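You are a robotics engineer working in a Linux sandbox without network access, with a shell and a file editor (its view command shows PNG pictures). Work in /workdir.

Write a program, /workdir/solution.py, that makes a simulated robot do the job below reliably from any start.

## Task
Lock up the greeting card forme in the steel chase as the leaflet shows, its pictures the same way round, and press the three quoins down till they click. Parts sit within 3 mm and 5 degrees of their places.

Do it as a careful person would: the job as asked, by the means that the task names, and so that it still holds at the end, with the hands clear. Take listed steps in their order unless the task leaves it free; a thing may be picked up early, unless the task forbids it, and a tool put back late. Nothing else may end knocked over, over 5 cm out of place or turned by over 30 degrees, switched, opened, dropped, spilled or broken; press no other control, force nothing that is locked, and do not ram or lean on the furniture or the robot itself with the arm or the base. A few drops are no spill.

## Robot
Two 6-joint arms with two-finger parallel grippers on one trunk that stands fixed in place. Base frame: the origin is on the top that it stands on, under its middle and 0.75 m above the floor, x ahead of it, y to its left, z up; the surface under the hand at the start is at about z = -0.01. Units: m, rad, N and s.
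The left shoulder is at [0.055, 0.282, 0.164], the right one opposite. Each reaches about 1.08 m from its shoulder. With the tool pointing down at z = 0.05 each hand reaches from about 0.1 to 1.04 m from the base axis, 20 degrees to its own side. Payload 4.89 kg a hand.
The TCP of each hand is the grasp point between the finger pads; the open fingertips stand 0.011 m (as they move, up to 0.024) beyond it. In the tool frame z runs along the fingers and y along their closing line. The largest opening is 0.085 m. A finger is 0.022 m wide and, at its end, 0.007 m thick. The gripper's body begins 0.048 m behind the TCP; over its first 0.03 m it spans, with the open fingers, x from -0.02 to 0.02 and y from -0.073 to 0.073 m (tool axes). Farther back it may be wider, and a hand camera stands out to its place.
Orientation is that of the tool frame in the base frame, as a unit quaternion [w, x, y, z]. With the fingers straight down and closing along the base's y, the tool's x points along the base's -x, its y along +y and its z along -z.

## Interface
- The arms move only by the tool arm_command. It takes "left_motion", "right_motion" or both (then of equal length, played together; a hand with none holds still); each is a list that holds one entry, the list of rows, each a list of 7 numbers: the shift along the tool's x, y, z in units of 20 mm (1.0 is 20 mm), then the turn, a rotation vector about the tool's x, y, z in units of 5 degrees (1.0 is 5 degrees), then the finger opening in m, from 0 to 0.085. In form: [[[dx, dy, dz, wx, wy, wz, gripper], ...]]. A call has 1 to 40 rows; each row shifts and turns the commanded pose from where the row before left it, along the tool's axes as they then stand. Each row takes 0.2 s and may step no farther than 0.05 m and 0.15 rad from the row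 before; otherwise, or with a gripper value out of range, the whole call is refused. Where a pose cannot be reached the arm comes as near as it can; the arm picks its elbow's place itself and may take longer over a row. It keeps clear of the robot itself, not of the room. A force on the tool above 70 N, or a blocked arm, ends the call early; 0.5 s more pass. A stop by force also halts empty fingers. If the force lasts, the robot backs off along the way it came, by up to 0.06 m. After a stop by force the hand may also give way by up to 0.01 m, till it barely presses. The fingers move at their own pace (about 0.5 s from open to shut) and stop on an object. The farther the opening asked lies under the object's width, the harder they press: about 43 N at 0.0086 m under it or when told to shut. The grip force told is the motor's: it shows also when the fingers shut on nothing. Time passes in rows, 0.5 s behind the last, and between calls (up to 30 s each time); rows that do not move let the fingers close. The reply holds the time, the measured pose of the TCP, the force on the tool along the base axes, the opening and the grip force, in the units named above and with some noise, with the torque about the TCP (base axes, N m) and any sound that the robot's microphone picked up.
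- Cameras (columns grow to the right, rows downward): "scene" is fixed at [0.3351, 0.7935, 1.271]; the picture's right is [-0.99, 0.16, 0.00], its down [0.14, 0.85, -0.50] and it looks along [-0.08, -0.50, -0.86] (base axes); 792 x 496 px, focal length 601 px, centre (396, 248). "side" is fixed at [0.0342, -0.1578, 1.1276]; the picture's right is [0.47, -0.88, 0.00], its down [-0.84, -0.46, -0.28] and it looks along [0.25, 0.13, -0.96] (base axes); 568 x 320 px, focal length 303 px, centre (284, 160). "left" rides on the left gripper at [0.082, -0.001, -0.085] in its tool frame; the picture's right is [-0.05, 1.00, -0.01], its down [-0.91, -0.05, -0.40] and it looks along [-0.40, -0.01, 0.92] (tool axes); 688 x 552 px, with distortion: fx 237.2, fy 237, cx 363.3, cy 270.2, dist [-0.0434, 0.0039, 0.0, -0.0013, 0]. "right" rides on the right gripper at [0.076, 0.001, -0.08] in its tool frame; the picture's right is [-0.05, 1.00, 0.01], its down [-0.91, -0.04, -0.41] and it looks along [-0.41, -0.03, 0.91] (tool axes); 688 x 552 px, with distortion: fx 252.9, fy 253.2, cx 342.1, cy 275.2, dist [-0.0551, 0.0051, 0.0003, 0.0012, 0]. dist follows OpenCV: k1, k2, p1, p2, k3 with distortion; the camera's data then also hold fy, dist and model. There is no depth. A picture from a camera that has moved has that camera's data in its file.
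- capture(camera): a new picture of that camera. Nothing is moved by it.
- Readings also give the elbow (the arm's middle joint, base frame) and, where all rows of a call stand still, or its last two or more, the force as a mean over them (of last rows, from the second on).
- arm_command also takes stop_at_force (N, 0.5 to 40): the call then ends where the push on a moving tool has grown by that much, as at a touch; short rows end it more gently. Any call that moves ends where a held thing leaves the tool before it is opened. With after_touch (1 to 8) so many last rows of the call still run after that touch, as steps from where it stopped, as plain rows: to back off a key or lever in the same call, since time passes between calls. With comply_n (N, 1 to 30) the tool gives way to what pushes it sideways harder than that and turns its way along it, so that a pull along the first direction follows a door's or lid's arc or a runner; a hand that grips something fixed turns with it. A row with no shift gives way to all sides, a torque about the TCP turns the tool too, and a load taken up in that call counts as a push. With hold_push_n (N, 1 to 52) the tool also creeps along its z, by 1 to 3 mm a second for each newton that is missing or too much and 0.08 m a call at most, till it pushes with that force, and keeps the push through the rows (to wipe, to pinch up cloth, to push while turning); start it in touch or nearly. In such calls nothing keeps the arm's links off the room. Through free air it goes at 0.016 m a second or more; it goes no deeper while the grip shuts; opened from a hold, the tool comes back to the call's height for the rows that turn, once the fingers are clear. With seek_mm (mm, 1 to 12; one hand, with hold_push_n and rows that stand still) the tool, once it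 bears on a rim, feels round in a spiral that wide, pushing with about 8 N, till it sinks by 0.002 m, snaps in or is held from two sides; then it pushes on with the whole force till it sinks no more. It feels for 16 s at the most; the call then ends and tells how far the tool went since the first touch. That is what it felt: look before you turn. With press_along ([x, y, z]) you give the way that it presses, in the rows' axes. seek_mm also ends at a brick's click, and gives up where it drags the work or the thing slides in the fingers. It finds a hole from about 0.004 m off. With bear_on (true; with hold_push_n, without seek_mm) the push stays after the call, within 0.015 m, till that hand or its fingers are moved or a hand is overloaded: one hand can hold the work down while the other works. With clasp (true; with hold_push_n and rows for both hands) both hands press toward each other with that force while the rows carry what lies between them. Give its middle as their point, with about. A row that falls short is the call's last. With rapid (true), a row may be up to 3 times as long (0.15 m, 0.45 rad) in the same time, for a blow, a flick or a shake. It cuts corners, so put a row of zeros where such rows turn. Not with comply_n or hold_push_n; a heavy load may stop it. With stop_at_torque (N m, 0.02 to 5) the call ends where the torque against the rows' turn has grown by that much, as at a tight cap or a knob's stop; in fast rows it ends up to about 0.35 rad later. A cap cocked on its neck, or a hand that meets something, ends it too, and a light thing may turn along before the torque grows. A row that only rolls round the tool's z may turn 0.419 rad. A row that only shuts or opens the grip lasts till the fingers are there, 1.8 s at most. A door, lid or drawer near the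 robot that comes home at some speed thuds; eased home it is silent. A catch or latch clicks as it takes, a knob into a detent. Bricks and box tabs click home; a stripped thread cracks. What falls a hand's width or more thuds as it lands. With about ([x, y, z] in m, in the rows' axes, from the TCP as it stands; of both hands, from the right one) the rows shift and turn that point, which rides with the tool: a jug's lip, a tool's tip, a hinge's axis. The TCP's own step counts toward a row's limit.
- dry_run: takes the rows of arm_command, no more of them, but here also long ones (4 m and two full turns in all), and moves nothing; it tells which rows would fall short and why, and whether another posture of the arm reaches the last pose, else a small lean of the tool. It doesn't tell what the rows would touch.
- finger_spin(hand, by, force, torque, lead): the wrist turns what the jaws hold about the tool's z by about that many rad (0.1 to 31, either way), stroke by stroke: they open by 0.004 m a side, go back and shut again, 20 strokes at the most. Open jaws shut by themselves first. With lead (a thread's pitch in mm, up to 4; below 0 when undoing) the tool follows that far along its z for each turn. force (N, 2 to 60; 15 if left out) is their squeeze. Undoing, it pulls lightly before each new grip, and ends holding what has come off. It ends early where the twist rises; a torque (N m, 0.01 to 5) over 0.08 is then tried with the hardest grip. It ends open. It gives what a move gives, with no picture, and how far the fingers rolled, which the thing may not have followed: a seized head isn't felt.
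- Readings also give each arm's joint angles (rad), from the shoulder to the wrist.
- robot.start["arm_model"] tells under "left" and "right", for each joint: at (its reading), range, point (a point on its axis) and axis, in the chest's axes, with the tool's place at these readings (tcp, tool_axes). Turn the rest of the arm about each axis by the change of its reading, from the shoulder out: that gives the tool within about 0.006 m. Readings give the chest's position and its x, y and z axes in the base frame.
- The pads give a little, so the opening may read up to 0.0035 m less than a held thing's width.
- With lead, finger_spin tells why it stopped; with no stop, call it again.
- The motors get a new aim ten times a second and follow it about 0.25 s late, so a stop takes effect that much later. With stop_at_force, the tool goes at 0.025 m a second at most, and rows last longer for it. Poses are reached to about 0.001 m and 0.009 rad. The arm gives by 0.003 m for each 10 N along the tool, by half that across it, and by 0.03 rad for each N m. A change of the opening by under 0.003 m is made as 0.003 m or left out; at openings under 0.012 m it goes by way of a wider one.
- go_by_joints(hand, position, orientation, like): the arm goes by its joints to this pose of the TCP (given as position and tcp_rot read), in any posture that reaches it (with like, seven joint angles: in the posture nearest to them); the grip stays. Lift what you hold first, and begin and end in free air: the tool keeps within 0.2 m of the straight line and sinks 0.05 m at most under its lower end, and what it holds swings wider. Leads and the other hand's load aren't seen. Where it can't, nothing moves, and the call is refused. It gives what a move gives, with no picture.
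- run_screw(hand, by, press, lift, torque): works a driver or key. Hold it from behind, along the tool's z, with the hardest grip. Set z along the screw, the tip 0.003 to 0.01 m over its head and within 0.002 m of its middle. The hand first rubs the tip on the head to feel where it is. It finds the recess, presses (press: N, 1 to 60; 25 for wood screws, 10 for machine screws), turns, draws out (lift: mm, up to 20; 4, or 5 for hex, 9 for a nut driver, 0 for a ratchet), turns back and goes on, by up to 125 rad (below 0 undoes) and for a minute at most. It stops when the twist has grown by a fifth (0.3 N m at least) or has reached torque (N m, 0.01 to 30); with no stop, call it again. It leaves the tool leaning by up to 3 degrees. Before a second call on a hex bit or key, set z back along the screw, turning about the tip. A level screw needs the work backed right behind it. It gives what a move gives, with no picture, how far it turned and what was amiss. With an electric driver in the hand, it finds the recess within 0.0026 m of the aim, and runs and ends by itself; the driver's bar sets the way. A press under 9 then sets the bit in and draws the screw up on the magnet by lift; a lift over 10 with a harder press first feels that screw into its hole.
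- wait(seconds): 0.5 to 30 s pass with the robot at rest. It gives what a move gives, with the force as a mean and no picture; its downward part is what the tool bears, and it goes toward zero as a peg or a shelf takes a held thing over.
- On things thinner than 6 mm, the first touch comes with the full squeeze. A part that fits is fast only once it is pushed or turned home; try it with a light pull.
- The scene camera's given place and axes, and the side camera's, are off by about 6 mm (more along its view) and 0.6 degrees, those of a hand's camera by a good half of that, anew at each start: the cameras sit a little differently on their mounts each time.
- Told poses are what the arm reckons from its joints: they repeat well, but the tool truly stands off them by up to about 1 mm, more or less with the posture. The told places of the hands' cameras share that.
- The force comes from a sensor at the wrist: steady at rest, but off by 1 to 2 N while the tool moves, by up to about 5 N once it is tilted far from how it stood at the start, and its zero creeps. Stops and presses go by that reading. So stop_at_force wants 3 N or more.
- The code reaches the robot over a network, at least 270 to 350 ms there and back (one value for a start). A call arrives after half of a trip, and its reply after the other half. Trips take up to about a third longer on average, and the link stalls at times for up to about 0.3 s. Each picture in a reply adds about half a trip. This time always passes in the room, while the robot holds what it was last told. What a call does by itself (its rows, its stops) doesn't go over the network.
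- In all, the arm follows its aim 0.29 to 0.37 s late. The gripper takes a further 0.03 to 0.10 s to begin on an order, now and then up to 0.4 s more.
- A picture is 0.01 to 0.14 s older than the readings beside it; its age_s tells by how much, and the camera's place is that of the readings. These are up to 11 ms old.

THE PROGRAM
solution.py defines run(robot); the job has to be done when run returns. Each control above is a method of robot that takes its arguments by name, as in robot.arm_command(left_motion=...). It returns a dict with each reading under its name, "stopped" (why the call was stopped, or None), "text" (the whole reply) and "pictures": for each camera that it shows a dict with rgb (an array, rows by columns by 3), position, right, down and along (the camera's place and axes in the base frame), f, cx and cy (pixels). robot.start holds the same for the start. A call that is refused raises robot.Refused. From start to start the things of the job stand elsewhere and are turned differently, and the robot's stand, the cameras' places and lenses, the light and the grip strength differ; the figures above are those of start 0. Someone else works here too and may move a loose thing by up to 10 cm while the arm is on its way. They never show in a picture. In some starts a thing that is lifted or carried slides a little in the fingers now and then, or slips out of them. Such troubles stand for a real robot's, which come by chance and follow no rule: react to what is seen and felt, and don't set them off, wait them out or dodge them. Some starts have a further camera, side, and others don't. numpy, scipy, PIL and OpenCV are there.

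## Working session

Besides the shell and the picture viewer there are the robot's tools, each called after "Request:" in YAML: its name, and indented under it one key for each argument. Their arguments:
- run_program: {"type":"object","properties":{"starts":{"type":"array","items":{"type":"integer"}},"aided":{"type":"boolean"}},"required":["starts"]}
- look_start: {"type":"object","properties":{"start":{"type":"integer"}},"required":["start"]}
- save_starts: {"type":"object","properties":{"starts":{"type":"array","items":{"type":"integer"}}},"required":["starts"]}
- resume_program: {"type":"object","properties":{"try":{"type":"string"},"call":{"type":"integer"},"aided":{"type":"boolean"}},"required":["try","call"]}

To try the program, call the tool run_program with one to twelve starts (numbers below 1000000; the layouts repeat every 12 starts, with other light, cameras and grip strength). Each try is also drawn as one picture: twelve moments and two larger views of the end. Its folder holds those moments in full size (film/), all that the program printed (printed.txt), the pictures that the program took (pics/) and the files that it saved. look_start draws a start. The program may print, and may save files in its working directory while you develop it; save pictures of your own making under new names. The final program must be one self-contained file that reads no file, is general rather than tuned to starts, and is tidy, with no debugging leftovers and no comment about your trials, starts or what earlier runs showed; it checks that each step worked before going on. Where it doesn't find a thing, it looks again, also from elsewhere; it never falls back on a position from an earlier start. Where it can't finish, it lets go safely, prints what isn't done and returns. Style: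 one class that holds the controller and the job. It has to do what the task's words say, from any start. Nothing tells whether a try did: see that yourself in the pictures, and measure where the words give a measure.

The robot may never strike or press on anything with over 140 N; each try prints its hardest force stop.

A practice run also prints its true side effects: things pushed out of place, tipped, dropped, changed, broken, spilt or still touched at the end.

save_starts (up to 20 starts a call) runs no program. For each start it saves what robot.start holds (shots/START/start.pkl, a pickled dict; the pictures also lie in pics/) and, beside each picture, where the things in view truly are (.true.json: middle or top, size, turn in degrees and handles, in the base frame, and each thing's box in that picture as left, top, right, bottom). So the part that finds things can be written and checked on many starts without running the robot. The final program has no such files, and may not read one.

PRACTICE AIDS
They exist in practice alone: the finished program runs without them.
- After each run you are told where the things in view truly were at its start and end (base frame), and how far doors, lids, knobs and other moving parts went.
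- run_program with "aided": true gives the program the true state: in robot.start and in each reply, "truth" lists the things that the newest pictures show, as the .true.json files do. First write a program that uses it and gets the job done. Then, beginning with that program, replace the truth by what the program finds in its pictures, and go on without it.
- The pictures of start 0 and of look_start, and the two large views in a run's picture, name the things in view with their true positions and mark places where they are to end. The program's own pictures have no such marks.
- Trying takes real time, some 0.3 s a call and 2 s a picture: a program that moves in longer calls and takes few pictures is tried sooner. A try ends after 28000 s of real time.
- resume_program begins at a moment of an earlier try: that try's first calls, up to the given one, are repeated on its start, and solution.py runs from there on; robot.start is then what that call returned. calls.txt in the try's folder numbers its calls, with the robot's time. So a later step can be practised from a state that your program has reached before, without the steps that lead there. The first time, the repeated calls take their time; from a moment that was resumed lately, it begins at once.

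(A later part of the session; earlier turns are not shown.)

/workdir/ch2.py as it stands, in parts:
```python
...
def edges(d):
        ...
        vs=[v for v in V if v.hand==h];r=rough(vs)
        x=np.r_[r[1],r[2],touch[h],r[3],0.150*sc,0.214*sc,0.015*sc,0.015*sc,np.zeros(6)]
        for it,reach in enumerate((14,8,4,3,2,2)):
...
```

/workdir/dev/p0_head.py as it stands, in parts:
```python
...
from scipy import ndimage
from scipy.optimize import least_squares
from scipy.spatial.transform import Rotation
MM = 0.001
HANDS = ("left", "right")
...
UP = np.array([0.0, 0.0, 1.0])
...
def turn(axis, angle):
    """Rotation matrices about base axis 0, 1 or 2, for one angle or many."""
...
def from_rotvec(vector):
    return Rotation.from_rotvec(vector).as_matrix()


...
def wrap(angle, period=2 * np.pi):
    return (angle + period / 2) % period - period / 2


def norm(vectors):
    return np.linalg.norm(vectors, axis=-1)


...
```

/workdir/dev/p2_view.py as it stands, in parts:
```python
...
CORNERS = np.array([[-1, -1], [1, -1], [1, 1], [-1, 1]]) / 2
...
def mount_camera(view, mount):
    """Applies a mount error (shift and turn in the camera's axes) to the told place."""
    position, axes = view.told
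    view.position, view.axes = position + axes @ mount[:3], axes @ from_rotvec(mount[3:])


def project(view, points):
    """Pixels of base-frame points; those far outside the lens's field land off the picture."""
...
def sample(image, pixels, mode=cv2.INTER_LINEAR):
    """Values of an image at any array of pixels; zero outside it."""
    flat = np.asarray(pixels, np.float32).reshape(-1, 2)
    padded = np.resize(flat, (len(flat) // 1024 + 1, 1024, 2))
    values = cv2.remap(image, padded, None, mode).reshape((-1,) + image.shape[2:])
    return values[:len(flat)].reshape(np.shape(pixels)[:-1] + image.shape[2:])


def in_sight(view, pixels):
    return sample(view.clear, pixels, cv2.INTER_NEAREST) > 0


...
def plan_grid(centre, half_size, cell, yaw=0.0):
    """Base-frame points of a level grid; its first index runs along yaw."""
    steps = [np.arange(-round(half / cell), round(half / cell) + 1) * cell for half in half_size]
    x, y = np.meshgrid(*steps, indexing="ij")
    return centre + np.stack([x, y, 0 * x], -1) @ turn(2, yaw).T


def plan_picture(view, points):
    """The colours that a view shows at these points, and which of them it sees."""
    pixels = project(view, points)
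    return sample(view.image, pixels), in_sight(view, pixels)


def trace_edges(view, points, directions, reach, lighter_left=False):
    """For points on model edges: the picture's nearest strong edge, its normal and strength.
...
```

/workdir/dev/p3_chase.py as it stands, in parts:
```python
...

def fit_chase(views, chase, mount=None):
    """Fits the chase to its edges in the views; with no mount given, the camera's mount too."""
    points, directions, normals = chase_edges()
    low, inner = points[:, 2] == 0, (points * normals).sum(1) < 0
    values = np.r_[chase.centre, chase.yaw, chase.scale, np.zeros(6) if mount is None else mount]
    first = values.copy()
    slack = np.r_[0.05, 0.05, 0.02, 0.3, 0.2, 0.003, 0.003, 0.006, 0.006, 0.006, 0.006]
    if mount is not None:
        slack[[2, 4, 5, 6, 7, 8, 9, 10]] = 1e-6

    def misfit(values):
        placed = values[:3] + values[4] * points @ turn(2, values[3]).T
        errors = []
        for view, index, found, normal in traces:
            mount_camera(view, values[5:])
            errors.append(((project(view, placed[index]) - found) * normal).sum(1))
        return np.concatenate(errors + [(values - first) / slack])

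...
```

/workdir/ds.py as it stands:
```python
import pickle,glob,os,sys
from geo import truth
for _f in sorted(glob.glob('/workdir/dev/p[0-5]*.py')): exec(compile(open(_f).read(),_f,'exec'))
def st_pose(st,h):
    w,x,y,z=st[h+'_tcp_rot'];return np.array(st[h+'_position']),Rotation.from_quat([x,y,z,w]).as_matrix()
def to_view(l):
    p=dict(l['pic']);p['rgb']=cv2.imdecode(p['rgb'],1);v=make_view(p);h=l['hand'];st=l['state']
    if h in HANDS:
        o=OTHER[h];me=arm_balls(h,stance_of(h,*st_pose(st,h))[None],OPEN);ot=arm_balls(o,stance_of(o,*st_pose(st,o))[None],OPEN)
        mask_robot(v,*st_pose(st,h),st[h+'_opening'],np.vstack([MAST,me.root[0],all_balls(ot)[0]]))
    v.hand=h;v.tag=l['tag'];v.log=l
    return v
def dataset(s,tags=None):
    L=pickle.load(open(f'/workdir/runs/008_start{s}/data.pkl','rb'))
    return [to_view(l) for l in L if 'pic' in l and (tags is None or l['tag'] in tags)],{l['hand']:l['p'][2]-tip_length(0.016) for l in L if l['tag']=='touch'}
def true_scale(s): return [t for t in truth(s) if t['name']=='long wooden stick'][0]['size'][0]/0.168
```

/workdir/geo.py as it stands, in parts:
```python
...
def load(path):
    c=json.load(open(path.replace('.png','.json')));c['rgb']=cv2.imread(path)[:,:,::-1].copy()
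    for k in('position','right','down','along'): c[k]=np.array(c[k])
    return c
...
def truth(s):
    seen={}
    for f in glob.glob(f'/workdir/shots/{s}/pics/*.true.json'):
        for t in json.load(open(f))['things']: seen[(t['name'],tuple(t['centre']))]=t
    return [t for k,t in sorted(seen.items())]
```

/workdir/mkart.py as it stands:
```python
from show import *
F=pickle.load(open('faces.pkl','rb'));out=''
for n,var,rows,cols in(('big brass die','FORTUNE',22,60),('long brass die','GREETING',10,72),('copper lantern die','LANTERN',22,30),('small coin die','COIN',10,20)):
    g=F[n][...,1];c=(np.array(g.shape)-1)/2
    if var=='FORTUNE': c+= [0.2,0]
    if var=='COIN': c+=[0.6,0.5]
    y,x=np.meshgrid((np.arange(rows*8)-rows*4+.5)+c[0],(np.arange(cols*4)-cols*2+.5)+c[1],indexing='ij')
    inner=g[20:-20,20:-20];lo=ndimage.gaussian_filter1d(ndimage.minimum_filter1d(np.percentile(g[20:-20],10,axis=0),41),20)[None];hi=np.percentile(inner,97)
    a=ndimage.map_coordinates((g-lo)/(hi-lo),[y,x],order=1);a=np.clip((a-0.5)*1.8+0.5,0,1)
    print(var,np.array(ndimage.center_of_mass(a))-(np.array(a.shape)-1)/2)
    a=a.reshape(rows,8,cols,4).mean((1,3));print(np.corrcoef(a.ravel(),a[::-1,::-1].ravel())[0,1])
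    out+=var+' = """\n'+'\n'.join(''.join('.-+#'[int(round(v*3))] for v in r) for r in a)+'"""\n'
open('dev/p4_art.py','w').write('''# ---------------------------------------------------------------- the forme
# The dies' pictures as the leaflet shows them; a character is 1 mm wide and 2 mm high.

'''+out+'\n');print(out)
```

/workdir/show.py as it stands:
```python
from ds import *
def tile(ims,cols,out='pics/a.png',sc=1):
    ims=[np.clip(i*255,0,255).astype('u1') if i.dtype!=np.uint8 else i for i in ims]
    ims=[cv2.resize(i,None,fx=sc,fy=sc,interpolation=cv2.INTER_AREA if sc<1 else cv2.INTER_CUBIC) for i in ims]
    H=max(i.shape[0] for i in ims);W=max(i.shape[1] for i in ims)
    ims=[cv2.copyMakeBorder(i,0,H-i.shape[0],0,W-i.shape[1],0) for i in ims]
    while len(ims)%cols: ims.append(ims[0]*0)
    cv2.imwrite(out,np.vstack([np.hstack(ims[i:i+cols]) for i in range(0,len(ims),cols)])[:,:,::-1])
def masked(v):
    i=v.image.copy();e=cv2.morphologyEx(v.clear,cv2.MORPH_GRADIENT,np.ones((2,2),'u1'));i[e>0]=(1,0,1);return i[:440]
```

```bash
cd /workdir; cat > dev/p4_kinds.py <<'E'

def make_kind(name, size, hue, saturation, value, ways, picture=None, plate=None):
    """A kind of part. Its size (mm) runs along the chase's axes; ways counts its like turns.

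    The colour ranges are relative to the table. A die is coloured only as deep as its plate.
    """
    size = np.array(size, float)
    spots = plan_grid(np.zeros(3), size[:2] / 2 - 1.5, 1.0)
    face = None
    if picture == "strip":
        face = np.clip(np.where(size > 30, size / 2 - 3, 4)[:2] + 0.5 - abs(spots[..., :2]), 0, 1).prod(-1)
    elif picture:
        ink = np.float32([[".-+#".index(mark) for mark in row] for row in picture.split()]) / 3
        face = sample(ink, (np.array(ink.shape[::-1]) - 1) / 2 - spots[..., 1::-1] / [1, 2])
    return Record(name=name, size=size * MM, colour=np.float32([hue, saturation, value]), ways=ways,
                  face=face, spots=spots / size + UP / 2, depth=(plate or size[2]) / size[2])


STICK = make_kind("long stick", (15.7, 167.4, 17), (22, 42), (0.25, 0.7), (0.5, 2), 2)
SIDE_STICK = make_kind("side stick", (119.6, 15.7, 17), (-12, 17), (0.2, 0.58), (0.15, 1), 2)
SPACER = make_kind("green spacer", (47.6, 15.7, 19), (125, 170), (0.3, 1), (0.1, 2), 2)
QUAD = make_kind("black quad", (23.7, 23.7, 19), (0, 360), (0, 0.25), (0, 0.4), 4)
RED_QUOIN = make_kind("red quoin", (27.5, 50, 19.2), (-14, 15), (0.42, 1), (0.4, 2.5), 2, "strip")
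BLUE_QUOIN = make_kind("blue quoin", (40, 27.5, 19.2), (205, 235), (0.38, 1), (0.2, 2.5), 2, "strip")
LANTERN_DIE = make_kind("lantern die", (47.6, 35.7, 23.3), (-6, 34), (0.2, 0.8), (0.2, 3), 1, LANTERN, 4)
BIG_DIE = make_kind("big die", (47.6, 63.7, 23.3), (24, 62), (0.18, 0.8), (0.2, 3), 1, FORTUNE, 4)
LONG_DIE = make_kind("long die", (23.7, 95.6, 23.3), (24, 62), (0.18, 0.8), (0.2, 3), 1, GREETING, 4)
COIN_DIE = make_kind("coin die", (23.7, 23.7, 23.3), (0, 360), (0, 0.2), (0.1, 3), 4, COIN, 0.5)
QUOINS = (RED_QUOIN, BLUE_QUOIN)

# The leaflet's order: each part with its middle in mm from the bed's left and top walls.
FORME = [(STICK, 84, 8),
         (LANTERN_DIE, 18, 40), (SPACER, 44, 40), (BIG_DIE, 84, 40), (SPACER, 124, 40), (LANTERN_DIE, 150, 40),
         (STICK, 84, 72),
         (QUAD, 12, 92), (LONG_DIE, 72, 92), (COIN_DIE, 132, 92), (QUAD, 156, 92),
         (STICK, 84, 112), (SIDE_STICK, 176, 60),
         (RED_QUOIN, 42, 134), (RED_QUOIN, 130, 134), (BLUE_QUOIN, 198, 60)]
KINDS = list({kind.name: kind for kind, _, _ in FORME}.values())


E
cat > dev/p5_parts.py <<'E'
# ---------------------------------------------------------------- finding things
# Parts and obstacles are boxes: records with a centre, axes and a size.

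LYING = np.diag([0.02, 0.02, 0, 0, 0, 0.5])[[0, 1, 5]]


def make_box(centre, axes, size, **more):
    return Record(centre=np.array(centre, float), axes=axes, size=np.array(size, float), **more)


def on_box(box, shares):
    """Base-frame points from shares of the box's size, counted from its centre."""
    return box.centre + (shares * box.size) @ box.axes.T


def box_distance(box, points):
    """Distance of points from a box, below zero inside it."""
    beyond = abs((points - box.centre) @ box.axes) - box.size / 2
    return norm(np.maximum(beyond, 0)) + np.minimum(beyond.max(-1), 0)


def behind(boxes, eye, points):
    """Which points one of the boxes hides from the eye."""
    hidden = np.zeros(points.shape[:-1], bool)
    for box in boxes:
        start, sight = (eye - box.centre) @ box.axes, (points - eye) @ box.axes + 1e-12
        middle, half = -start / sight, abs(box.size / 2 / sight)
        enters, leaves = (middle - half).max(-1), (middle + half).min(-1)
        hidden |= (enters < leaves) & (enters < 0.985) & (leaves > 0)
    return hidden


def colours(view, points):
    """Hue, saturation and value at these points, with the table's grey as white."""
    image, seen = plan_picture(view, points)
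    return cv2.cvtColor(image / view.white, cv2.COLOR_RGB2HSV), seen


def likeness(kind, hsv):
    """How well colours suit a kind of part, from 0 to 1."""
    off = hsv - kind.colour.mean(1)
    off[..., 0] = wrap(off[..., 0], 360)
    return np.clip(1 - ((abs(off) - np.ptp(kind.colour, axis=1) / 2) / np.float32([8, 0.1, 0.4])).max(-1), 0, 1)


def outline(view, part):
    """Shares along a part's outline side by side, their directions, and each wall's width in pixels."""
    along = np.roll(CORNERS, -1, 0) - CORNERS
    flat = CORNERS[:, None] + along[:, None] * np.linspace(0.14, 0.86, 12)[:, None]
    top = np.c_[flat.reshape(-1, 2), np.full(48, 0.5)]
    foot = top - UP * part.kind.depth
    directions = np.repeat(np.c_[along, np.zeros(4)], 12, 0)
    facing = (np.cross(directions, UP) @ part.axes.T * (view.position - on_box(part, top))).sum(1) > 0
    width = norm(project(view, on_box(part, top)) - project(view, on_box(part, foot))) * facing
    return np.where(facing[:, None], foot, top), directions, width


def standard(values, seen, blur):
    """The seen values of a face, smoothed, less their mean, as a unit vector."""
    smooth = ndimage.gaussian_filter(values * seen, blur)[seen] / ndimage.gaussian_filter(seen * 1.0, blur)[seen]
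    return (smooth - smooth.mean()) / (norm(smooth - smooth.mean()) + 1e-9)


def fit_part(view, guess, blockers=(), freedom=LYING):
    """Fits a part to its outline and picture. Rows of freedom are the shifts and turns allowed.

    The result tells how much of the part is in sight and, as a score up to 1, how well it fits.
    """
    kind = guess.kind

    def moved(values):
        twist = values @ freedom
        return make_box(guess.centre + twist[:3], from_rotvec(twist[3:]) @ guess.axes, guess.size, kind=kind)

    def visible(points):
        return in_sight(view, project(view, points)) & ~behind(blockers, view.position, points)

    def picture_errors(part):
        green = sample(view.image, project(view, on_box(part, kind.spots)))[..., 1]
        return standard(green, seen, blur) - wanted

    def edge_errors(part):
        return ((project(view, on_box(part, shares)) - found) * normals).sum(1)

    def misfit(values):
        part = moved(values)
        errors = [weights * np.arctan(edge_errors(part) / (0.4 * reach)), values]
        return np.concatenate(errors + ([] if kind.face is None else [6 * picture_errors(part)]))

    values = np.zeros(len(freedom))
    part = moved(values)
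    pixel = norm(part.centre - view.position) / view.lens[0, 0]
    for span, blur in ((4 * MM, 2.5), (2 * MM, 1.5), (MM, 1.0)):
        seen = visible(on_box(part, kind.spots))
        if seen.mean() < 0.15:
            return Record(**vars(part), score=0.0, sight=0.0)
        reach = max(1.5, span / pixel)
        wanted = None if kind.face is None else standard(kind.face, seen, np.hypot(blur, 0.6 * pixel / MM))
        shares, directions, width = outline(view, part)
        found, normals, strength = trace_edges(view, on_box(part, shares), directions @ part.axes.T, reach)
        open_view = visible(on_box(part, shares))
        sharp = np.clip(strength / (0.04 * view.white.mean()) - 0.5, 0, 1) * open_view
        weights = sharp * np.where(width > 0.7, 0.5, 1.0)
        values = least_squares(misfit, values, xtol=1e-3, ftol=1e-3, max_nfev=8, diff_step=None,
                               jac=lambda v: approx_fprime(v, misfit, 0.01)).x
        part = moved(values)
    agree = sharp * (abs(edge_errors(part)) < 0.7 + 0.6 * MM / pixel + np.minimum(width, 1.5))
    sides = (agree.reshape(4, -1).sum(1) + 0.5) / (open_view.reshape(4, -1).sum(1) + 1)
    like = likeness(kind, colours(view, on_box(part, kind.spots))[0])[seen]
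    if kind.face is None:
        part.score = np.sqrt(like.mean()) * (sides.mean() + sides.min()) / 2
    else:
        match = max(0, 1 - (picture_errors(part) ** 2).sum() / 2)
        part.score = match * np.sqrt(min(1, 2 * like.mean()) * (0.4 + 0.6 * sides.mean()))
    part.sight = min(seen.mean(), open_view.mean())
    return part


def peaks(strength, floor, count):
    spots = np.argwhere((strength == cv2.dilate(strength, np.ones((9, 9)))) & (strength > floor))
    return spots[np.argsort(-strength[tuple(spots.T)])[:count]]


def best_turn(like, spot, size, slant):
    """The shift (in cells) and turn at which a box covers the patch at a spot best, and how well."""
    radius, travel = int(norm(size) / 2 + norm(slant)) + 4, int(size.max() / 2) + 2
    patch = cv2.getRectSubPix(like, (2 * (radius + travel) + 1,) * 2, (float(spot[1]), float(spot[0])))
    best = (-1, None, None)
    for yaw in np.linspace(0, np.pi, int(12 + 0.6 * size.max()), endpoint=False):
        top = (CORNERS * size) @ turn(2, yaw)[:2, :2].T + radius
        inside = np.zeros((2 * radius + 1,) * 2, np.float32)
        cv2.fillConvexPoly(inside, cv2.convexHull(np.int32(np.r_[top, top + slant][:, ::-1] * 16)), 1, shift=4)
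        ring = cv2.dilate(inside, np.ones((7, 7))) - inside
        cover = cv2.matchTemplate(patch, inside / inside.sum() - ring / ring.sum(), cv2.TM_CCORR)
        if cover.max() > best[0]:
            best = (cover.max(), np.array(np.unravel_index(cover.argmax(), cover.shape)) - travel, yaw)
    return best


def spot_parts(view, kinds, scale, level, blockers):
    """Parts of these kinds that a view shows standing at this level, apart from the blockers."""
    cell, height = 2 * MM, view.position[2] - level
    radius = min(1.3 * height, 0.5)
    grid = plan_grid(view.position + UP * (0.02 - height), (radius, radius), cell)
    hsv, usable = colours(view, grid)
    usable[usable] = ~behind(blockers, view.position, grid[usable] - (view.position - grid[usable]) * 0.02 / height)
    parts = []
    for kind in kinds:
        size = kind.size * scale
        like = likeness(kind, hsv) * usable
        if kind is COIN_DIE:
            ring = cv2.resize(kind.face, (11, 11), interpolation=cv2.INTER_AREA)
            strength = np.pad(cv2.matchTemplate(hsv[..., 2].copy(), ring, cv2.TM_CCOEFF_NORMED), 5) * like - 0.45
        else:
            blur = 0.3 * size[:2].min() / cell
            strength = cv2.GaussianBlur(like, None, blur) - cv2.GaussianBlur(like, None, 2.5 * blur)
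        tried = []
        for spot in peaks(strength, 0.12, 30):
            point, yaws = grid[tuple(spot)], np.radians([0, 30, 60])
            if len(tried) > 8 or any(box_distance(box, point) < 0.01 for box in tried):
                continue
            cover = 1
            if kind is not COIN_DIE:
                slant = (view.position - point)[:2] / height * size[2] * kind.depth
                cover, shift, yaw = best_turn(like, spot, size[:2] / cell, slant / cell)
                point, yaws = point + np.r_[shift * cell, 0], [yaw, yaw + np.pi][:1 + (kind.ways == 1)]
            top = view.position + (point - view.position) * (height - size[2]) / (height - 0.02)
            guesses = [make_box(top - UP * size[2] / 2, turn(2, yaw), size, kind=kind) for yaw in yaws]
            tried.append(guesses[0])
            if cover > 0.25:
                parts.append(max((fit_part(view, guess, blockers) for guess in guesses), key=lambda p: p.score))
    return parts


def find_leaflet(views, chase):
    """The leaflet on its easel beyond the chase, from the light edge at its foot, or None."""
    cell, best = 3 * MM, (0, None)
    for yaw in chase.yaw + np.radians(np.arange(-24, 25)):
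        grid = plan_grid(chase.centre + turn(2, yaw) @ [0.26, 0, 0], (0.14, 0.5), cell, yaw)
        total, count = 0, 0
        for view in views:
            image, seen = plan_picture(view, grid)
            light = np.log(image.mean(-1) + 0.01)
            both = seen[3:] & seen[:-3]
            total, count = total + np.clip(light[3:] - light[:-3], 0, 0.2) * both, count + both
        running = np.cumsum((total - 0.08 * count) / np.maximum(count, 1), 1)
        for cells in range(110, 170, 2):
            score = running[:, cells:] - running[:, :-cells]
            if score.max() > best[0]:
                row, column = np.unravel_index(score.argmax(), score.shape)
                best = (score.max(), grid[row + 1, column + cells // 2], yaw, cells * cell)
    if best[0] < 5:
        return None
    _, foot, yaw, width = best
    axes = turn(2, yaw) @ turn(1, np.radians(30))
    size = np.array([0.16, width + 0.016, 0.72 * width + 0.01])
    return make_box(foot + axes @ (size * [0.5, 0, 0.5]) - UP * BED_THICKNESS, axes, size, score=best[0], foot=foot)


E
sed -i 's/^from scipy.optimize import least_squares/from scipy.optimize import approx_fprime, least_squares/' dev/p0_head.py
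cat >> ds.py <<'E'
def prep(s,tags):
    C=pickle.load(open('/workdir/chases.pkl','rb'));V,_=dataset(s,tags)
    for v in V:
        mount_camera(v,C[s,v.hand].mount);im,ok=plan_picture(v,plan_grid(np.array([0.25,0,0]),(0.22,0.55),0.008));v.white=np.median(im[ok],0);v.chase=C[s,v.hand]
    return V
NAMES={'long wooden stick':'long stick','dark side stick':'side stick','green spacer':'green spacer','black quad':'black quad','red spring quoin':'red quoin','blue spring quoin':'blue quoin','copper lantern die':'lantern die','big brass die':'big die','long brass die':'long die','small coin die':'coin die'}
E
cat > t1.py <<'E'
from ds import *
import time
L={}
for s in range(12):
    V=prep(s,('survey','calib'))
    for h in HANDS:
        W=[v for v in V if v.hand==h];c=W[0].chase;t=time.time();l=find_leaflet(W[1:2],c);L[s]=l
        print(s,h[0],round(l.score,1),np.round((l.foot-c.centre)@turn(2,c.yaw),3),np.round(np.degrees(np.arctan2(-l.axes[0,1],l.axes[1,1])-c.yaw)),l.size.round(3),round(time.time()-t,1))
pickle.dump(L,open('leaflets.pkl','wb'))
E
python t1.py; python -c "import scipy,cv2,numpy;print(scipy.__version__,cv2.__version__,numpy.__version__)"
```

```text
0 l 16.0 [0.228 0.053 0.   ] 2.0 [0.16  0.418 0.299] 0.2
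0 r 15.8 [0.228 0.056 0.   ] 2.0 [0.16  0.418 0.299] 0.2
1 l 17.3 [ 0.253 -0.066  0.   ] -8.0 [0.16  0.448 0.321] 0.2
1 r 17.4 [ 0.257 -0.063  0.   ] -8.0 [0.16  0.454 0.325] 0.2
2 l 17.3 [ 0.193 -0.107  0.   ] -4.0 [0.16  0.448 0.321] 0.2
2 r 17.3 [ 0.198 -0.105  0.   ] -5.0 [0.16  0.448 0.321] 0.2
3 l 17.4 [0.246 0.035 0.   ] 6.0 [0.16  0.454 0.325] 0.2
3 r 17.5 [0.245 0.038 0.   ] 6.0 [0.16  0.454 0.325] 0.2
4 l 17.0 [ 0.237 -0.056  0.   ] 4.0 [0.16  0.496 0.356] 0.2
4 r 16.9 [ 0.236 -0.048  0.   ] 3.0 [0.16  0.496 0.356] 0.2
5 l 17.3 [0.259 0.02  0.   ] 3.0 [0.16  0.448 0.321] 0.2
5 r 17.2 [0.259 0.027 0.   ] 2.0 [0.16  0.448 0.321] 0.2
6 l 17.0 [0.233 0.088 0.   ] -5.0 [0.16  0.442 0.317] 0.2
6 r 17.0 [0.233 0.091 0.   ] -5.0 [0.16  0.442 0.317] 0.2
7 l 15.9 [ 0.235 -0.052  0.   ] 11.0 [0.16  0.418 0.299] 0.2
7 r 15.8 [ 0.236 -0.047  0.   ] 10.0 [0.16  0.412 0.295] 0.2
8 l 18.4 [ 0.21 -0.07  0.  ] -2.0 [0.16  0.508 0.364] 0.2
8 r 18.8 [ 0.209 -0.062  0.   ] -3.0 [0.16  0.52  0.373] 0.2
9 l 17.2 [0.248 0.08  0.   ] 8.0 [0.16  0.448 0.321] 0.2
9 r 17.3 [0.248 0.08  0.   ] 8.0 [0.16  0.454 0.325] 0.2
10 l 16.3 [ 0.262 -0.098  0.   ] 7.0 [0.16  0.424 0.304] 0.2
10 r 16.1 [ 0.262 -0.095  0.   ] 7.0 [0.16  0.424 0.304] 0.2
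11 l 16.0 [0.256 0.04  0.   ] 1.0 [0.16  0.448 0.321] 0.2
11 r 17.1 [0.259 0.044 0.   ] 1.0 [0.16  0.448 0.321] 0.2
1.16.1 4.12.0 2.3.5
```

```bash
cd /workdir; sed -i 's/(total - 0.08 \* count)/(total - 0.13 * count)/; s/if best\[0\] < 5:/if best[0] < 2:/' dev/p5_parts.py; python t1.py | awk '{print $1,$2,$3,$(NF-2)}' | tr '\n' ';'
cat > t2.py <<'E'
from ds import *
import time
from multiprocessing import Pool
cv2.setNumThreads(1)
L=pickle.load(open('leaflets.pkl','rb'))
def job(s):
    V=prep(s,sys.argv[1].split(','));T=truth(s);out=[];miss=[];t0=time.time()
    for i,v in enumerate(V):
        c=v.chase;ch=make_box(c.centre+UP*0.005,turn(2,c.yaw),np.r_[(BED+2*RIM_WIDTH)*c.scale,0.02])
        P=spot_parts(v,KINDS,c.scale,c.centre[2]-BED_THICKNESS,[L[s],ch]);hit=set()
        for p in P:
            k=min([k for k,t in enumerate(T) if NAMES[t['name']]==p.kind.name],key=lambda k:norm(p.centre-T[k]['centre']));t=T[k]
            e=norm((p.centre-t['centre'])[:2]);a=np.degrees(wrap(np.arctan2(p.axes[1,0],p.axes[0,0])-np.radians(t['yaw']+90),2*np.pi/p.kind.ways))
            out.append(dict(s=s,i=i,tag=v.tag,n=p.kind.name,score=p.score,sight=p.sight,e=e,a=a,d=norm(p.centre-v.position),c=p.centre,axes=p.axes,size=p.size,k=k))
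            if e<0.008 and abs(a)<12: hit.add(k)
        for k,t in enumerate(T):
            b=make_box(t['centre'],turn(2,np.radians(t['yaw'])),t['size']);Q=on_box(b,np.c_[CORNERS,[.5]*4]);d=v.position-b.centre
            if k not in hit and in_sight(v,project(v,Q)).all() and not behind([L[s]],v.position,Q).any() and abs(Q-v.position)[:,:2].max()<min(1.25*d[2],0.49): miss.append(dict(s=s,i=i,tag=v.tag,n=NAMES[t['name']],d=norm(d),c=b.centre,axes=b.axes,size=b.size,k=k,score=0,e=0,a=0,sight=1))
    print(s,round((time.time()-t0)/len(V),2),end='; ')
    return out,miss
R=Pool(2).map(job,range(12))
pickle.dump((sys.argv[1],sum([r[0] for r in R],[]),sum([r[1] for r in R],[])),open('det.pkl','wb'))
E
cat > t3.py <<'E'
import pickle,numpy as np
tags,D,M=pickle.load(open('det.pkl','rb'));D=[d for d in D if d['sight']>0.75]
for n in sorted({d['n'] for d in D}):
    G=[d for d in D if d['n']==n and d['e']<0.008 and abs(d['a'])<12];B=[d for d in D if d['n']==n and not(d['e']<0.008 and abs(d['a'])<12)]
    N=[d for d in G if d['d']<0.22 and d['score']>0.6] or G
    print(f"{n:13s}",len(G),'miss',sum(m['n']==n for m in M),'good',np.percentile([d['score'] for d in G],[0,5,20,50]).round(2),'bad',len(B),np.sort([d['score'] for d in B])[-6:].round(2),'e',(1000*np.percentile([d['e'] for d in N],[50,100])).round(1),'a',np.percentile([abs(d['a']) for d in N],[50,100]).round(1))
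E
export OMP_NUM_THREADS=1 OPENBLAS_NUM_THREADS=1; python t2.py survey; echo; python t3.py
```

```text
0 l 9.3 0.418;0 r 9.2 0.412;1 l 10.1 0.448;1 r 10.1 0.454;2 l 10.1 0.448;2 r 10.1 0.448;3 l 10.1 0.454;3 r 10.2 0.454;4 l 9.1 0.406;4 r 9.0 0.406;5 l 10.1 0.448;5 r 10.0 0.448;6 l 9.9 0.442;6 r 9.9 0.442;7 l 9.2 0.418;7 r 9.2 0.412;8 l 10.6 0.472;8 r 10.6 0.472;9 l 10.0 0.448;9 r 10.1 0.448;10 l 9.5 0.424;10 r 9.4 0.418;11 l 9.3 0.448;11 r 9.9 0.448;2 2.88; 3 3.2; 4 2.56; 5 2.76; 8 3.4; 9 3.04; 0 3.08; 1 3.3; 6 2.86; 7 3.1; 10 2.78; 11 2.9; 
big die       29 miss 1 good [0.47 0.61 0.76 0.88] bad 348 [0.5  0.5  0.51 0.53 0.55 0.66] e [2.2 4.8] a [0.4 5.1]
black quad    65 miss 0 good [0.38 0.8  0.95 0.96] bad 306 [0.52 0.54 0.56 0.56 0.63 0.68] e [1.3 5.2] a [0.4 8.4]
blue quoin    33 miss 0 good [0.89 0.9  0.91 0.95] bad 6 [0.   0.   0.01 0.15 0.17 0.39] e [1.3 4.3] a [0.3 1.9]
coin die      32 miss 2 good [0.73 0.73 0.77 0.8 ] bad 127 [0.56 0.57 0.58 0.62 0.82 0.86] e [1.3 4.9] a [ 1.1 10.9]
green spacer  67 miss 0 good [0.38 0.68 0.96 0.96] bad 1 [0.37] e [1.5 4.9] a [0.4 1.5]
lantern die   73 miss 1 good [0.77 0.83 0.92 0.96] bad 384 [0.46 0.46 0.48 0.49 0.5  0.55] e [1.2 4.7] a [0.5 1.7]
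long die      29 miss 1 good [0.75 0.84 0.91 0.96] bad 372 [0.5  0.5  0.5  0.51 0.53 0.55] e [1.2 4.2] a [0.4 0.9]
long stick    119 miss 3 good [0.17 0.44 0.91 0.96] bad 174 [0.57 0.58 0.61 0.61 0.62 0.66] e [1.4 8. ] a [0.3 9.9]
red quoin     65 miss 0 good [0.82 0.89 0.92 0.95] bad 84 [0.36 0.36 0.38 0.38 0.39 0.4 ] e [1.5 5.2] a [0.3 1.5]
side stick    38 miss 0 good [0.39 0.67 0.92 0.96] bad 34 [0.26 0.27 0.27 0.29 0.3  0.34] e [1.1 7.7] a [0.2 0.9]
```

```bash
cd /workdir; cat > t4.py <<'E'
from show import *
tags,D,M=pickle.load(open('det.pkl','rb'));D=[d for d in D if d['sight']>0.75]
good=lambda d:d['e']<0.008 and abs(d['a'])<12
S=[dict(d,w='low') for d in sorted([d for d in D if good(d)],key=lambda d:d['score'])[:14]]+[dict(d,w='BAD') for d in sorted([d for d in D if not good(d)],key=lambda d:-d['score'])[:10]]+[dict(d,w='miss') for d in M[:12]]
ims=[];cache={}
for d in S:
    if d['s'] not in cache: cache[d['s']]=prep(d['s'],tags.split(','))
    v=cache[d['s']][d['i']];b=make_box(d['c'],d['axes'],d['size']);U=project(v,on_box(b,np.c_[CORNERS,[.5]*4]));c=U.mean(0);r=int(abs(U-c).max()*1.3+14);k=170/(2*r+1)
    im=v.image*(0.6+0.4*v.clear[...,None]);im=cv2.resize(cv2.getRectSubPix((im*255).astype('u1'),(2*r+1,)*2,tuple(c)),(170,170),interpolation=cv2.INTER_CUBIC)
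    for u in U: cv2.circle(im,tuple(((u-c)*k+85).astype(int)),1,(0,255,255),-1)
    cv2.putText(im,f"{d['w']} {d['n']} {d['score']:.2f}",(1,10),0,0.38,(255,255,0));cv2.putText(im,f"s{d['s']} v{d['i']} d{d['d']:.2f}",(1,165),0,0.38,(255,255,0));ims.append(im)
tile(ims,9)
E
python t4.py
```

```text
(no output)
```

View /workdir/pics/a.png

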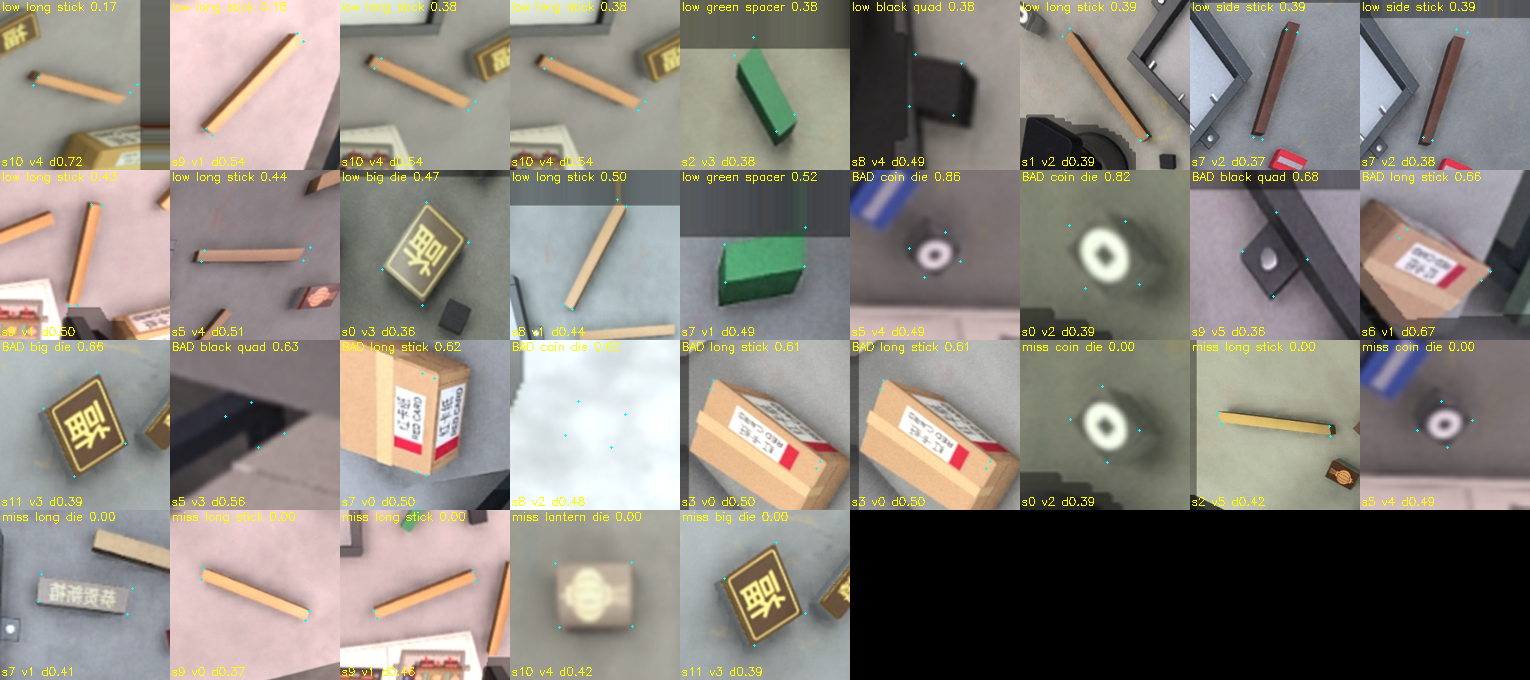

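```bash
cd /workdir; python - <<'E'
import re
p='dev/p5_parts.py';s=open(p).read()
s=s.replace("for span, blur in ((4 * MM, 2.5), (2 * MM, 1.5), (MM, 1.0)):","for span, blur in ((7 * MM, 4.0), (4 * MM, 2.5), (2 * MM, 1.5), (MM, 1.0))[-passes:]:")
s=s.replace("def fit_part(view, guess, blockers=(), freedom=LYING):","def fit_part(view, guess, blockers=(), freedom=LYING, passes=4):")
s=s.replace("max_nfev=8, diff_step=None,\n                               jac","max_nfev=6,\n                               jac")
s=s.replace("""    return (smooth - smooth.mean()) / (norm(smooth - smooth.mean()) + 1e-9)""","""    return (smooth - smooth.mean()) / np.hypot(norm(smooth - smooth.mean()), 0.02 * norm(smooth) + 1e-9)""")
s=s.replace('''def peaks(''','''def fit_any_way(view, guess, blockers=(), passes=4):
    """Fits a lying part, also trying the turns that its outline hardly tells apart."""
    part = fit_part(view, guess, blockers, passes=passes)
    turns = [np.pi] if part.kind.ways == 1 else [np.pi / 6, -np.pi / 6] if part.kind is COIN_DIE else []
    others = [fit_part(view, make_box(part.centre, turn(2, angle) @ part.axes, part.size, kind=part.kind),
                       blockers, passes=passes) for angle in turns if part.score > 0.3]
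    return max([part] + others, key=lambda fitted: fitted.score)


def peaks(''')
a=s.index("            point, yaws = grid");b=s.index("    return parts")
s=s[:a]+'''            point = grid[tuple(spot)]
            if len(tried) > 8 or any(box_distance(box, point) < 0.01 for box in tried):
                continue
            slant = (view.position - point)[:2] / height * size[2] * kind.depth
            cover, shift, yaw = (1, np.zeros(2), 0) if kind is COIN_DIE else best_turn(
                like, spot, size[:2] / cell, slant / cell)
            sight = (point + np.r_[shift * cell, 0] - view.position) * (height - size[2]) / (height - 0.02)
            guess = make_box(view.position + sight - UP * size[2] / 2, turn(2, yaw), size, kind=kind)
            tried.append(guess)
            if cover > 0.25 and all(part.score < 0.85 or box_distance(part, guess.centre) > 0 for part in parts):
                parts.append(fit_any_way(view, guess, blockers))
'''+s[b:]
open(p,'w').write(s)
p='dev/p4_kinds.py';s=open(p).read()
s=s.replace("(22, 42), (0.25, 0.7), (0.5, 2)","(22, 54), (0.25, 0.7), (0.3, 2)");open(p,'w').write(s)
p='t2.py';s=open(p).read()
s=s.replace("[L[s],ch]","[L[s],ch,make_box(c.centre-UP*0.002,turn(2,c.yaw),[0.03,0.29*c.scale,0.006])]");open(p,'w').write(s)
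E
export OMP_NUM_THREADS=1 OPENBLAS_NUM_THREADS=1; python t2.py survey,calib,close; echo; python t3.py; python t4.py
```

```text
2 1.29; 3 1.52; 4 1.58; 5 1.65; 8 1.78; 9 1.62; 0 1.8; 1 1.68; 6 1.44; 7 1.62; 10 1.63; 11 1.48; 
big die       71 miss 6 good [0.44 0.49 0.6  0.74] bad 479 [0.47 0.52 0.58 0.61 0.66 0.76] e [1.5 2.4] a [0.5 4.4]
black quad    204 miss 0 good [0.38 0.73 0.87 0.96] bad 651 [0.56 0.57 0.61 0.64 0.65 0.68] e [0.8 2.6] a [0.3 3.3]
blue quoin    115 miss 0 good [0.67 0.81 0.86 0.91] bad 9 [0.02 0.11 0.15 0.16 0.21 0.37] e [1.4 3.3] a [0.3 0.8]
coin die      83 miss 3 good [0.72 0.76 0.8  0.86] bad 158 [0.59 0.59 0.6  0.8  0.87 0.88] e [0.8 1.5] a [0.5 4.6]
green spacer  222 miss 0 good [0.38 0.83 0.96 0.96] bad 10 [0.23 0.25 0.25 0.28 0.32 0.37] e [0.9 2.8] a [0.3 1.1]
lantern die   211 miss 1 good [0.61 0.83 0.94 0.97] bad 990 [0.56 0.57 0.58 0.63 0.67 0.72] e [0.6 2.5] a [0.4 1. ]
long die      79 miss 2 good [0.57 0.71 0.87 0.95] bad 478 [0.49 0.5  0.51 0.51 0.54 0.55] e [0.8 1.5] a [0.5 1.2]
long stick    192 miss 0 good [0.18 0.52 0.82 0.96] bad 278 [0.61 0.61 0.67 0.68 0.8  0.8 ] e [0.7 2.6] a [0.2 1.1]
red quoin     175 miss 0 good [0.77 0.82 0.88 0.93] bad 93 [0.29 0.3  0.31 0.31 0.31 0.36] e [1.1 3.4] a [0.3 0.9]
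side stick    96 miss 0 good [0.39 0.66 0.89 0.96] bad 90 [0.32 0.37 0.39 0.39 0.41 0.41] e [0.8 1.7] a [0.2 1. ]
```

View /workdir/pics/a.png

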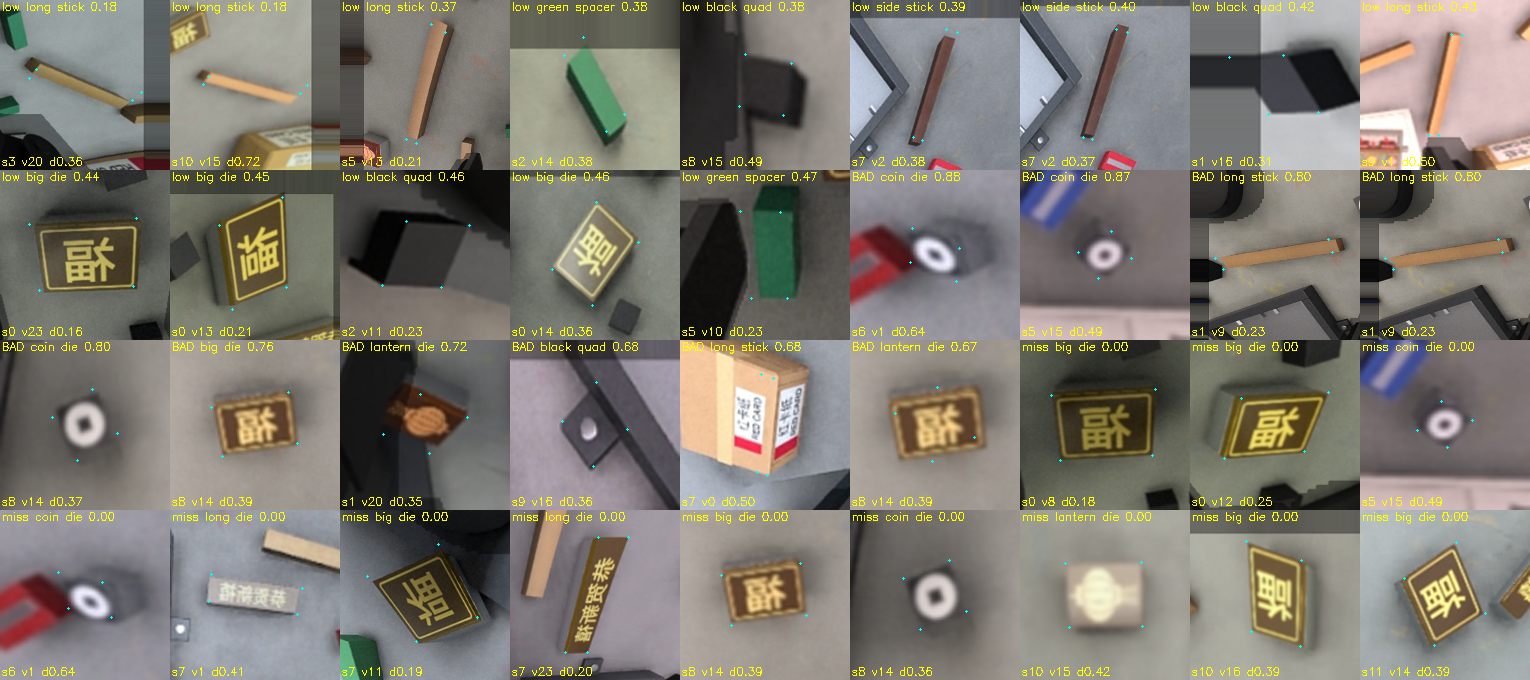

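```bash
cd /workdir; sed -i "s/'FORTUNE',22,60/'FORTUNE',18,46/" mkart.py; python mkart.py | head -2
python - <<'E'
p='dev/p4_kinds.py';s=open(p).read()
s=s.replace('''    spots = plan_grid(np.zeros(3), size[:2] / 2 - 1.5, 1.0)
    face = None
''','''    spots, face = plan_grid(np.zeros(3), size[:2] / 2 - 1.5, 1.0), None
''').replace('''        face = sample(ink''','''        spots = plan_grid(np.zeros(3), np.minimum(size[:2] / 2 - 1.5, np.array(ink.shape) / [1, 2] + [0, 2]), 1.0)
        face = sample(ink''');open(p,'w').write(s)
p='dev/p5_parts.py';s=open(p).read()
s=s.replace("[6 * picture_errors(part)]","[PW * picture_errors(part)]");open(p,'w').write(s)
E
cat > t5.py <<'E'
import ds
from ds import *
rng=np.random.default_rng(0);K={k.name:k for k in KINDS};R={}
for s in range(12):
    for v in prep(s,('close',)):
        c=v.chase
        for t in truth(s):
            k=K[NAMES[t['name']]];ce=np.array(t['centre']);ce[2]=c.centre[2]-BED_THICKNESS+k.size[2]*c.scale/2;d=v.position-ce
            if norm(d)>0.2 or k.face is None: continue
            g=make_box(ce+np.r_[rng.normal(size=2)*0.002,0],turn(2,np.radians(t['yaw']+90+rng.normal()*3)),k.size*c.scale,kind=k)
            for w in (0.01,6,20,100):
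                ds.PW=w;p=fit_part(v,g);u=np.r_[d[:2],0]/norm(d[:2])
                if p.sight>0.9: R.setdefault((k.name,w),[]).append([(p.centre-ce)@u*1000,(p.centre-ce)@np.cross(u,UP)*1000,p.score])
for k,a in sorted(R.items()): a=np.array(a);print(k,len(a),a[:,:2].mean(0).round(2),a[:,:2].std(0).round(2),np.percentile(a[:,2],[0,10,50]).round(2))
E
export OMP_NUM_THREADS=1; python t5.py
```

```text
FORTUNE [ 3.04326894 -5.40568048]
0.5123352932893901
('big die', 0.01) 17 [ 2.46 -0.79] [1.4  1.74] [0.29 0.39 0.52]
('big die', 6) 17 [ 1.2 -0.7] [1.02 0.91] [0.48 0.52 0.72]
('big die', 20) 17 [-0.15  0.12] [0.51 0.8 ] [0.78 0.81 0.95]
('big die', 100) 17 [-0.25  0.11] [0.5 0.8] [0.78 0.82 0.95]
('blue quoin', 0.01) 15 [ 0.78 -0.02] [0.53 0.49] [0.8  0.83 0.92]
('blue quoin', 6) 15 [ 0.75 -0.02] [0.52 0.49] [0.8  0.83 0.92]
('blue quoin', 20) 15 [0.27 0.03] [0.62 0.57] [0.83 0.87 0.92]
('blue quoin', 100) 15 [0.08 0.07] [0.69 0.53] [0.84 0.86 0.91]
('coin die', 0.01) 15 [-0.18  0.12] [0.76 1.14] [0.36 0.59 0.93]
('coin die', 6) 15 [-0.14  0.33] [0.54 0.5 ] [0.83 0.86 0.96]
('coin die', 20) 15 [-0.12  0.29] [0.52 0.51] [0.8  0.87 0.96]
('coin die', 100) 15 [-0.13  0.3 ] [0.53 0.52] [0.68 0.74 0.91]
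('lantern die', 0.01) 36 [ 0.27 -0.05] [0.55 1.05] [0.44 0.86 0.96]
('lantern die', 6) 36 [0.22 0.09] [0.53 0.59] [0.61 0.86 0.96]
('lantern die', 20) 36 [0.1  0.18] [0.75 0.97] [0.57 0.85 0.97]
('lantern die', 100) 36 [-0.02  0.15] [0.83 1.12] [0.54 0.76 0.97]
('long die', 0.01) 16 [ 1.31 -0.4 ] [2.06 1.81] [0.29 0.33 0.61]
('long die', 6) 16 [0.07 0.27] [0.62 0.52] [0.67 0.72 0.89]
('long die', 20) 16 [-0.01  0.33] [0.58 0.5 ] [0.68 0.71 0.89]
('long die', 100) 16 [-0.08  0.34] [0.56 0.52] [0.68 0.71 0.89]
('red quoin', 0.01) 32 [ 1.32 -0.12] [2.08 1.49] [0.   0.81 0.94]
('red quoin', 6) 32 [0.79 0.18] [0.5  0.56] [0.85 0.9  0.95]
('red quoin', 20) 32 [0.51 0.21] [0.6  0.56] [0.84 0.91 0.96]
('red quoin', 100) 32 [0.31 0.23] [0.58 0.57] [0.84 0.91 0.97]
```

```bash
cd /workdir; python - <<'E'
p='dev/p5_parts.py';s=open(p).read()
s=s.replace("[PW * picture_errors(part)]","[20 * picture_errors(part)]")
s=s.replace('''    top = np.c_[flat.reshape(-1, 2), np.full(48, 0.5)]
    foot = top - UP * part.kind.depth
''','''    top, foot = (np.c_[flat.reshape(-1, 2), np.full(48, share)] for share in part.kind.band)
''').replace("size[2] * kind.depth","size[2] * np.ptp(kind.band)")
s=s.replace('''def spot_parts(view, kinds, scale, level, blockers):
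    """Parts of these kinds that a view shows standing at this level, apart from the blockers."""''','''def spot_parts(view, kinds, scale, level, blockers, known=()):
    """Parts of these kinds that a view shows standing at this level, other than the known ones."""''')
s=s.replace("for box in tried):","for box in [*tried, *known]):")
s=s.replace(", axes, size, score=best[0], foot=foot)",", axes, size)")
s+='''def find_cartons(views, level, known):
    """Boxes round the large cardboard-coloured patches that no known thing explains."""
    cell, height = 5 * MM, 0.11
    grid = plan_grid(np.array([0.35, 0, level + 0.03]), (0.5, 0.8), cell)
    votes, count = 0, 0
    for view in views:
        hsv, seen = colours(view, grid)
        seen &= ~behind(known, view.position, grid - (view.position - grid) * 0.1)
        tan = np.uint8((likeness(STICK, hsv) > 0.7) & seen)
        tan = cv2.morphologyEx(tan, cv2.MORPH_OPEN, np.ones((3, 3)))
        filled = np.zeros_like(tan)
        for patch in cv2.findContours(tan, cv2.RETR_EXTERNAL, cv2.CHAIN_APPROX_SIMPLE)[0]:
            if cv2.contourArea(patch) * cell ** 2 > 0.008:
                cv2.fillConvexPoly(filled, cv2.convexHull(patch), 1)
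        votes, count = votes + filled * seen, count + seen
    cartons = []
    agreed = np.uint8((votes > 0.7 * count) & (votes > 1))
    for patch in cv2.findContours(agreed, cv2.RETR_EXTERNAL, cv2.CHAIN_APPROX_SIMPLE)[0]:
        middle, size, angle = cv2.minAreaRect(np.float32(grid[patch[:, 0, 1], patch[:, 0, 0], :2]))
        if min(size) > 0.06:
            cartons.append(make_box([*middle, level + height / 2], turn(2, np.radians(angle)), [*size, height]))
    return cartons


'''
open(p,'w').write(s)
p='dev/p4_kinds.py';s=open(p).read()
s=s.replace("picture=None, plate=None","picture=None, band=None").replace("The colour ranges are relative to the table. A die is coloured only as deep as its plate.","The colour ranges are relative to the table. They hold within the band, in mm below the top.")
s=s.replace("depth=(plate or size[2]) / size[2])","band=0.5 - np.array(band or (0, size[2])) / size[2])")
s=s.replace('"strip")\n','"strip", (1.2, 19.2))\n').replace("LANTERN, 4)","LANTERN, (0, 4))").replace("FORTUNE, 4)","FORTUNE, (0, 4))").replace("GREETING, 4)","GREETING, (0, 4))").replace("COIN, 0.5)","COIN, (0, 0.5))")
open(p,'w').write(s)
p='dev/p3_chase.py';s=open(p).read()
s=s.replace('''def fit_chase(views, chase, mount=None):
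    """Fits the chase to its edges in the views; with no mount given, the camera's mount too."""''','''def fit_chase(views, chase, height_slack):
    """Fits the chase, and the mount error of the camera that took the views, to the chase's edges."""''')
s=s.replace("np.zeros(6) if mount is None else mount]","np.zeros(6)]").replace("np.r_[0.05, 0.05, 0.02,","np.r_[0.05, 0.05, height_slack,").replace('''    if mount is not None:
        slack[[2, 4, 5, 6, 7, 8, 9, 10]] = 1e-6
''','')
open(p,'w').write(s)
E
cat > t6.py <<'E'
from show import *
L=pickle.load(open('leaflets.pkl','rb'));K={k.name:k for k in KINDS};ims=[];out={}
for s in range(12):
    V=prep(s,('survey','calib'));c=V[0].chase
    P=[make_box(t['centre'],turn(2,np.radians(t['yaw'])),t['size']) for t in truth(s)]
    B=find_cartons(V,c.centre[2]-0.005,P+[L[s]]);print(s,[(b.centre.round(2),b.size.round(2)) for b in B]);out[s]=B
    v=V[1];im=(v.image*255).astype('u1').copy()
    for b in B+[L[s]]:
        for z in(-.5,.5): cv2.polylines(im,[project(v,on_box(b,np.c_[CORNERS,[z]*4])).astype('i4')],True,(0,255,255))
    ims.append(im[200:520,300:])
pickle.dump(out,open('cartons.pkl','wb'));tile(ims,6,sc=0.7)
E
python t6.py
```

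```text
0 [(array([0.57, 0.58, 0.04]), array([0.18, 0.07, 0.11]))]
1 [(array([0.8 , 0.62, 0.05]), array([0.12, 0.1 , 0.11])), (array([0.76, 0.27, 0.05]), array([0.19, 0.11, 0.11]))]
2 [(array([0.55, 0.55, 0.05]), array([0.16, 0.16, 0.11]))]
3 [(array([0.67, 0.74, 0.05]), array([0.17, 0.11, 0.11])), (array([0.64, 0.31, 0.05]), array([0.15, 0.17, 0.11]))]
4 [(array([0.75, 0.49, 0.05]), array([0.15, 0.07, 0.11]))]
5 [(array([0.69, 0.38, 0.05]), array([0.14, 0.11, 0.11]))]
6 [(array([0.62, 0.47, 0.04]), array([0.19, 0.13, 0.11]))]
7 [(array([0.67, 0.46, 0.04]), array([0.2 , 0.08, 0.11]))]
8 [(array([0.59, 0.3 , 0.05]), array([0.15, 0.17, 0.11]))]
9 []
10 [(array([0.64, 0.58, 0.05]), array([0.18, 0.13, 0.11]))]
11 [(array([0.64, 0.46, 0.05]), array([0.14, 0.19, 0.11]))]
```

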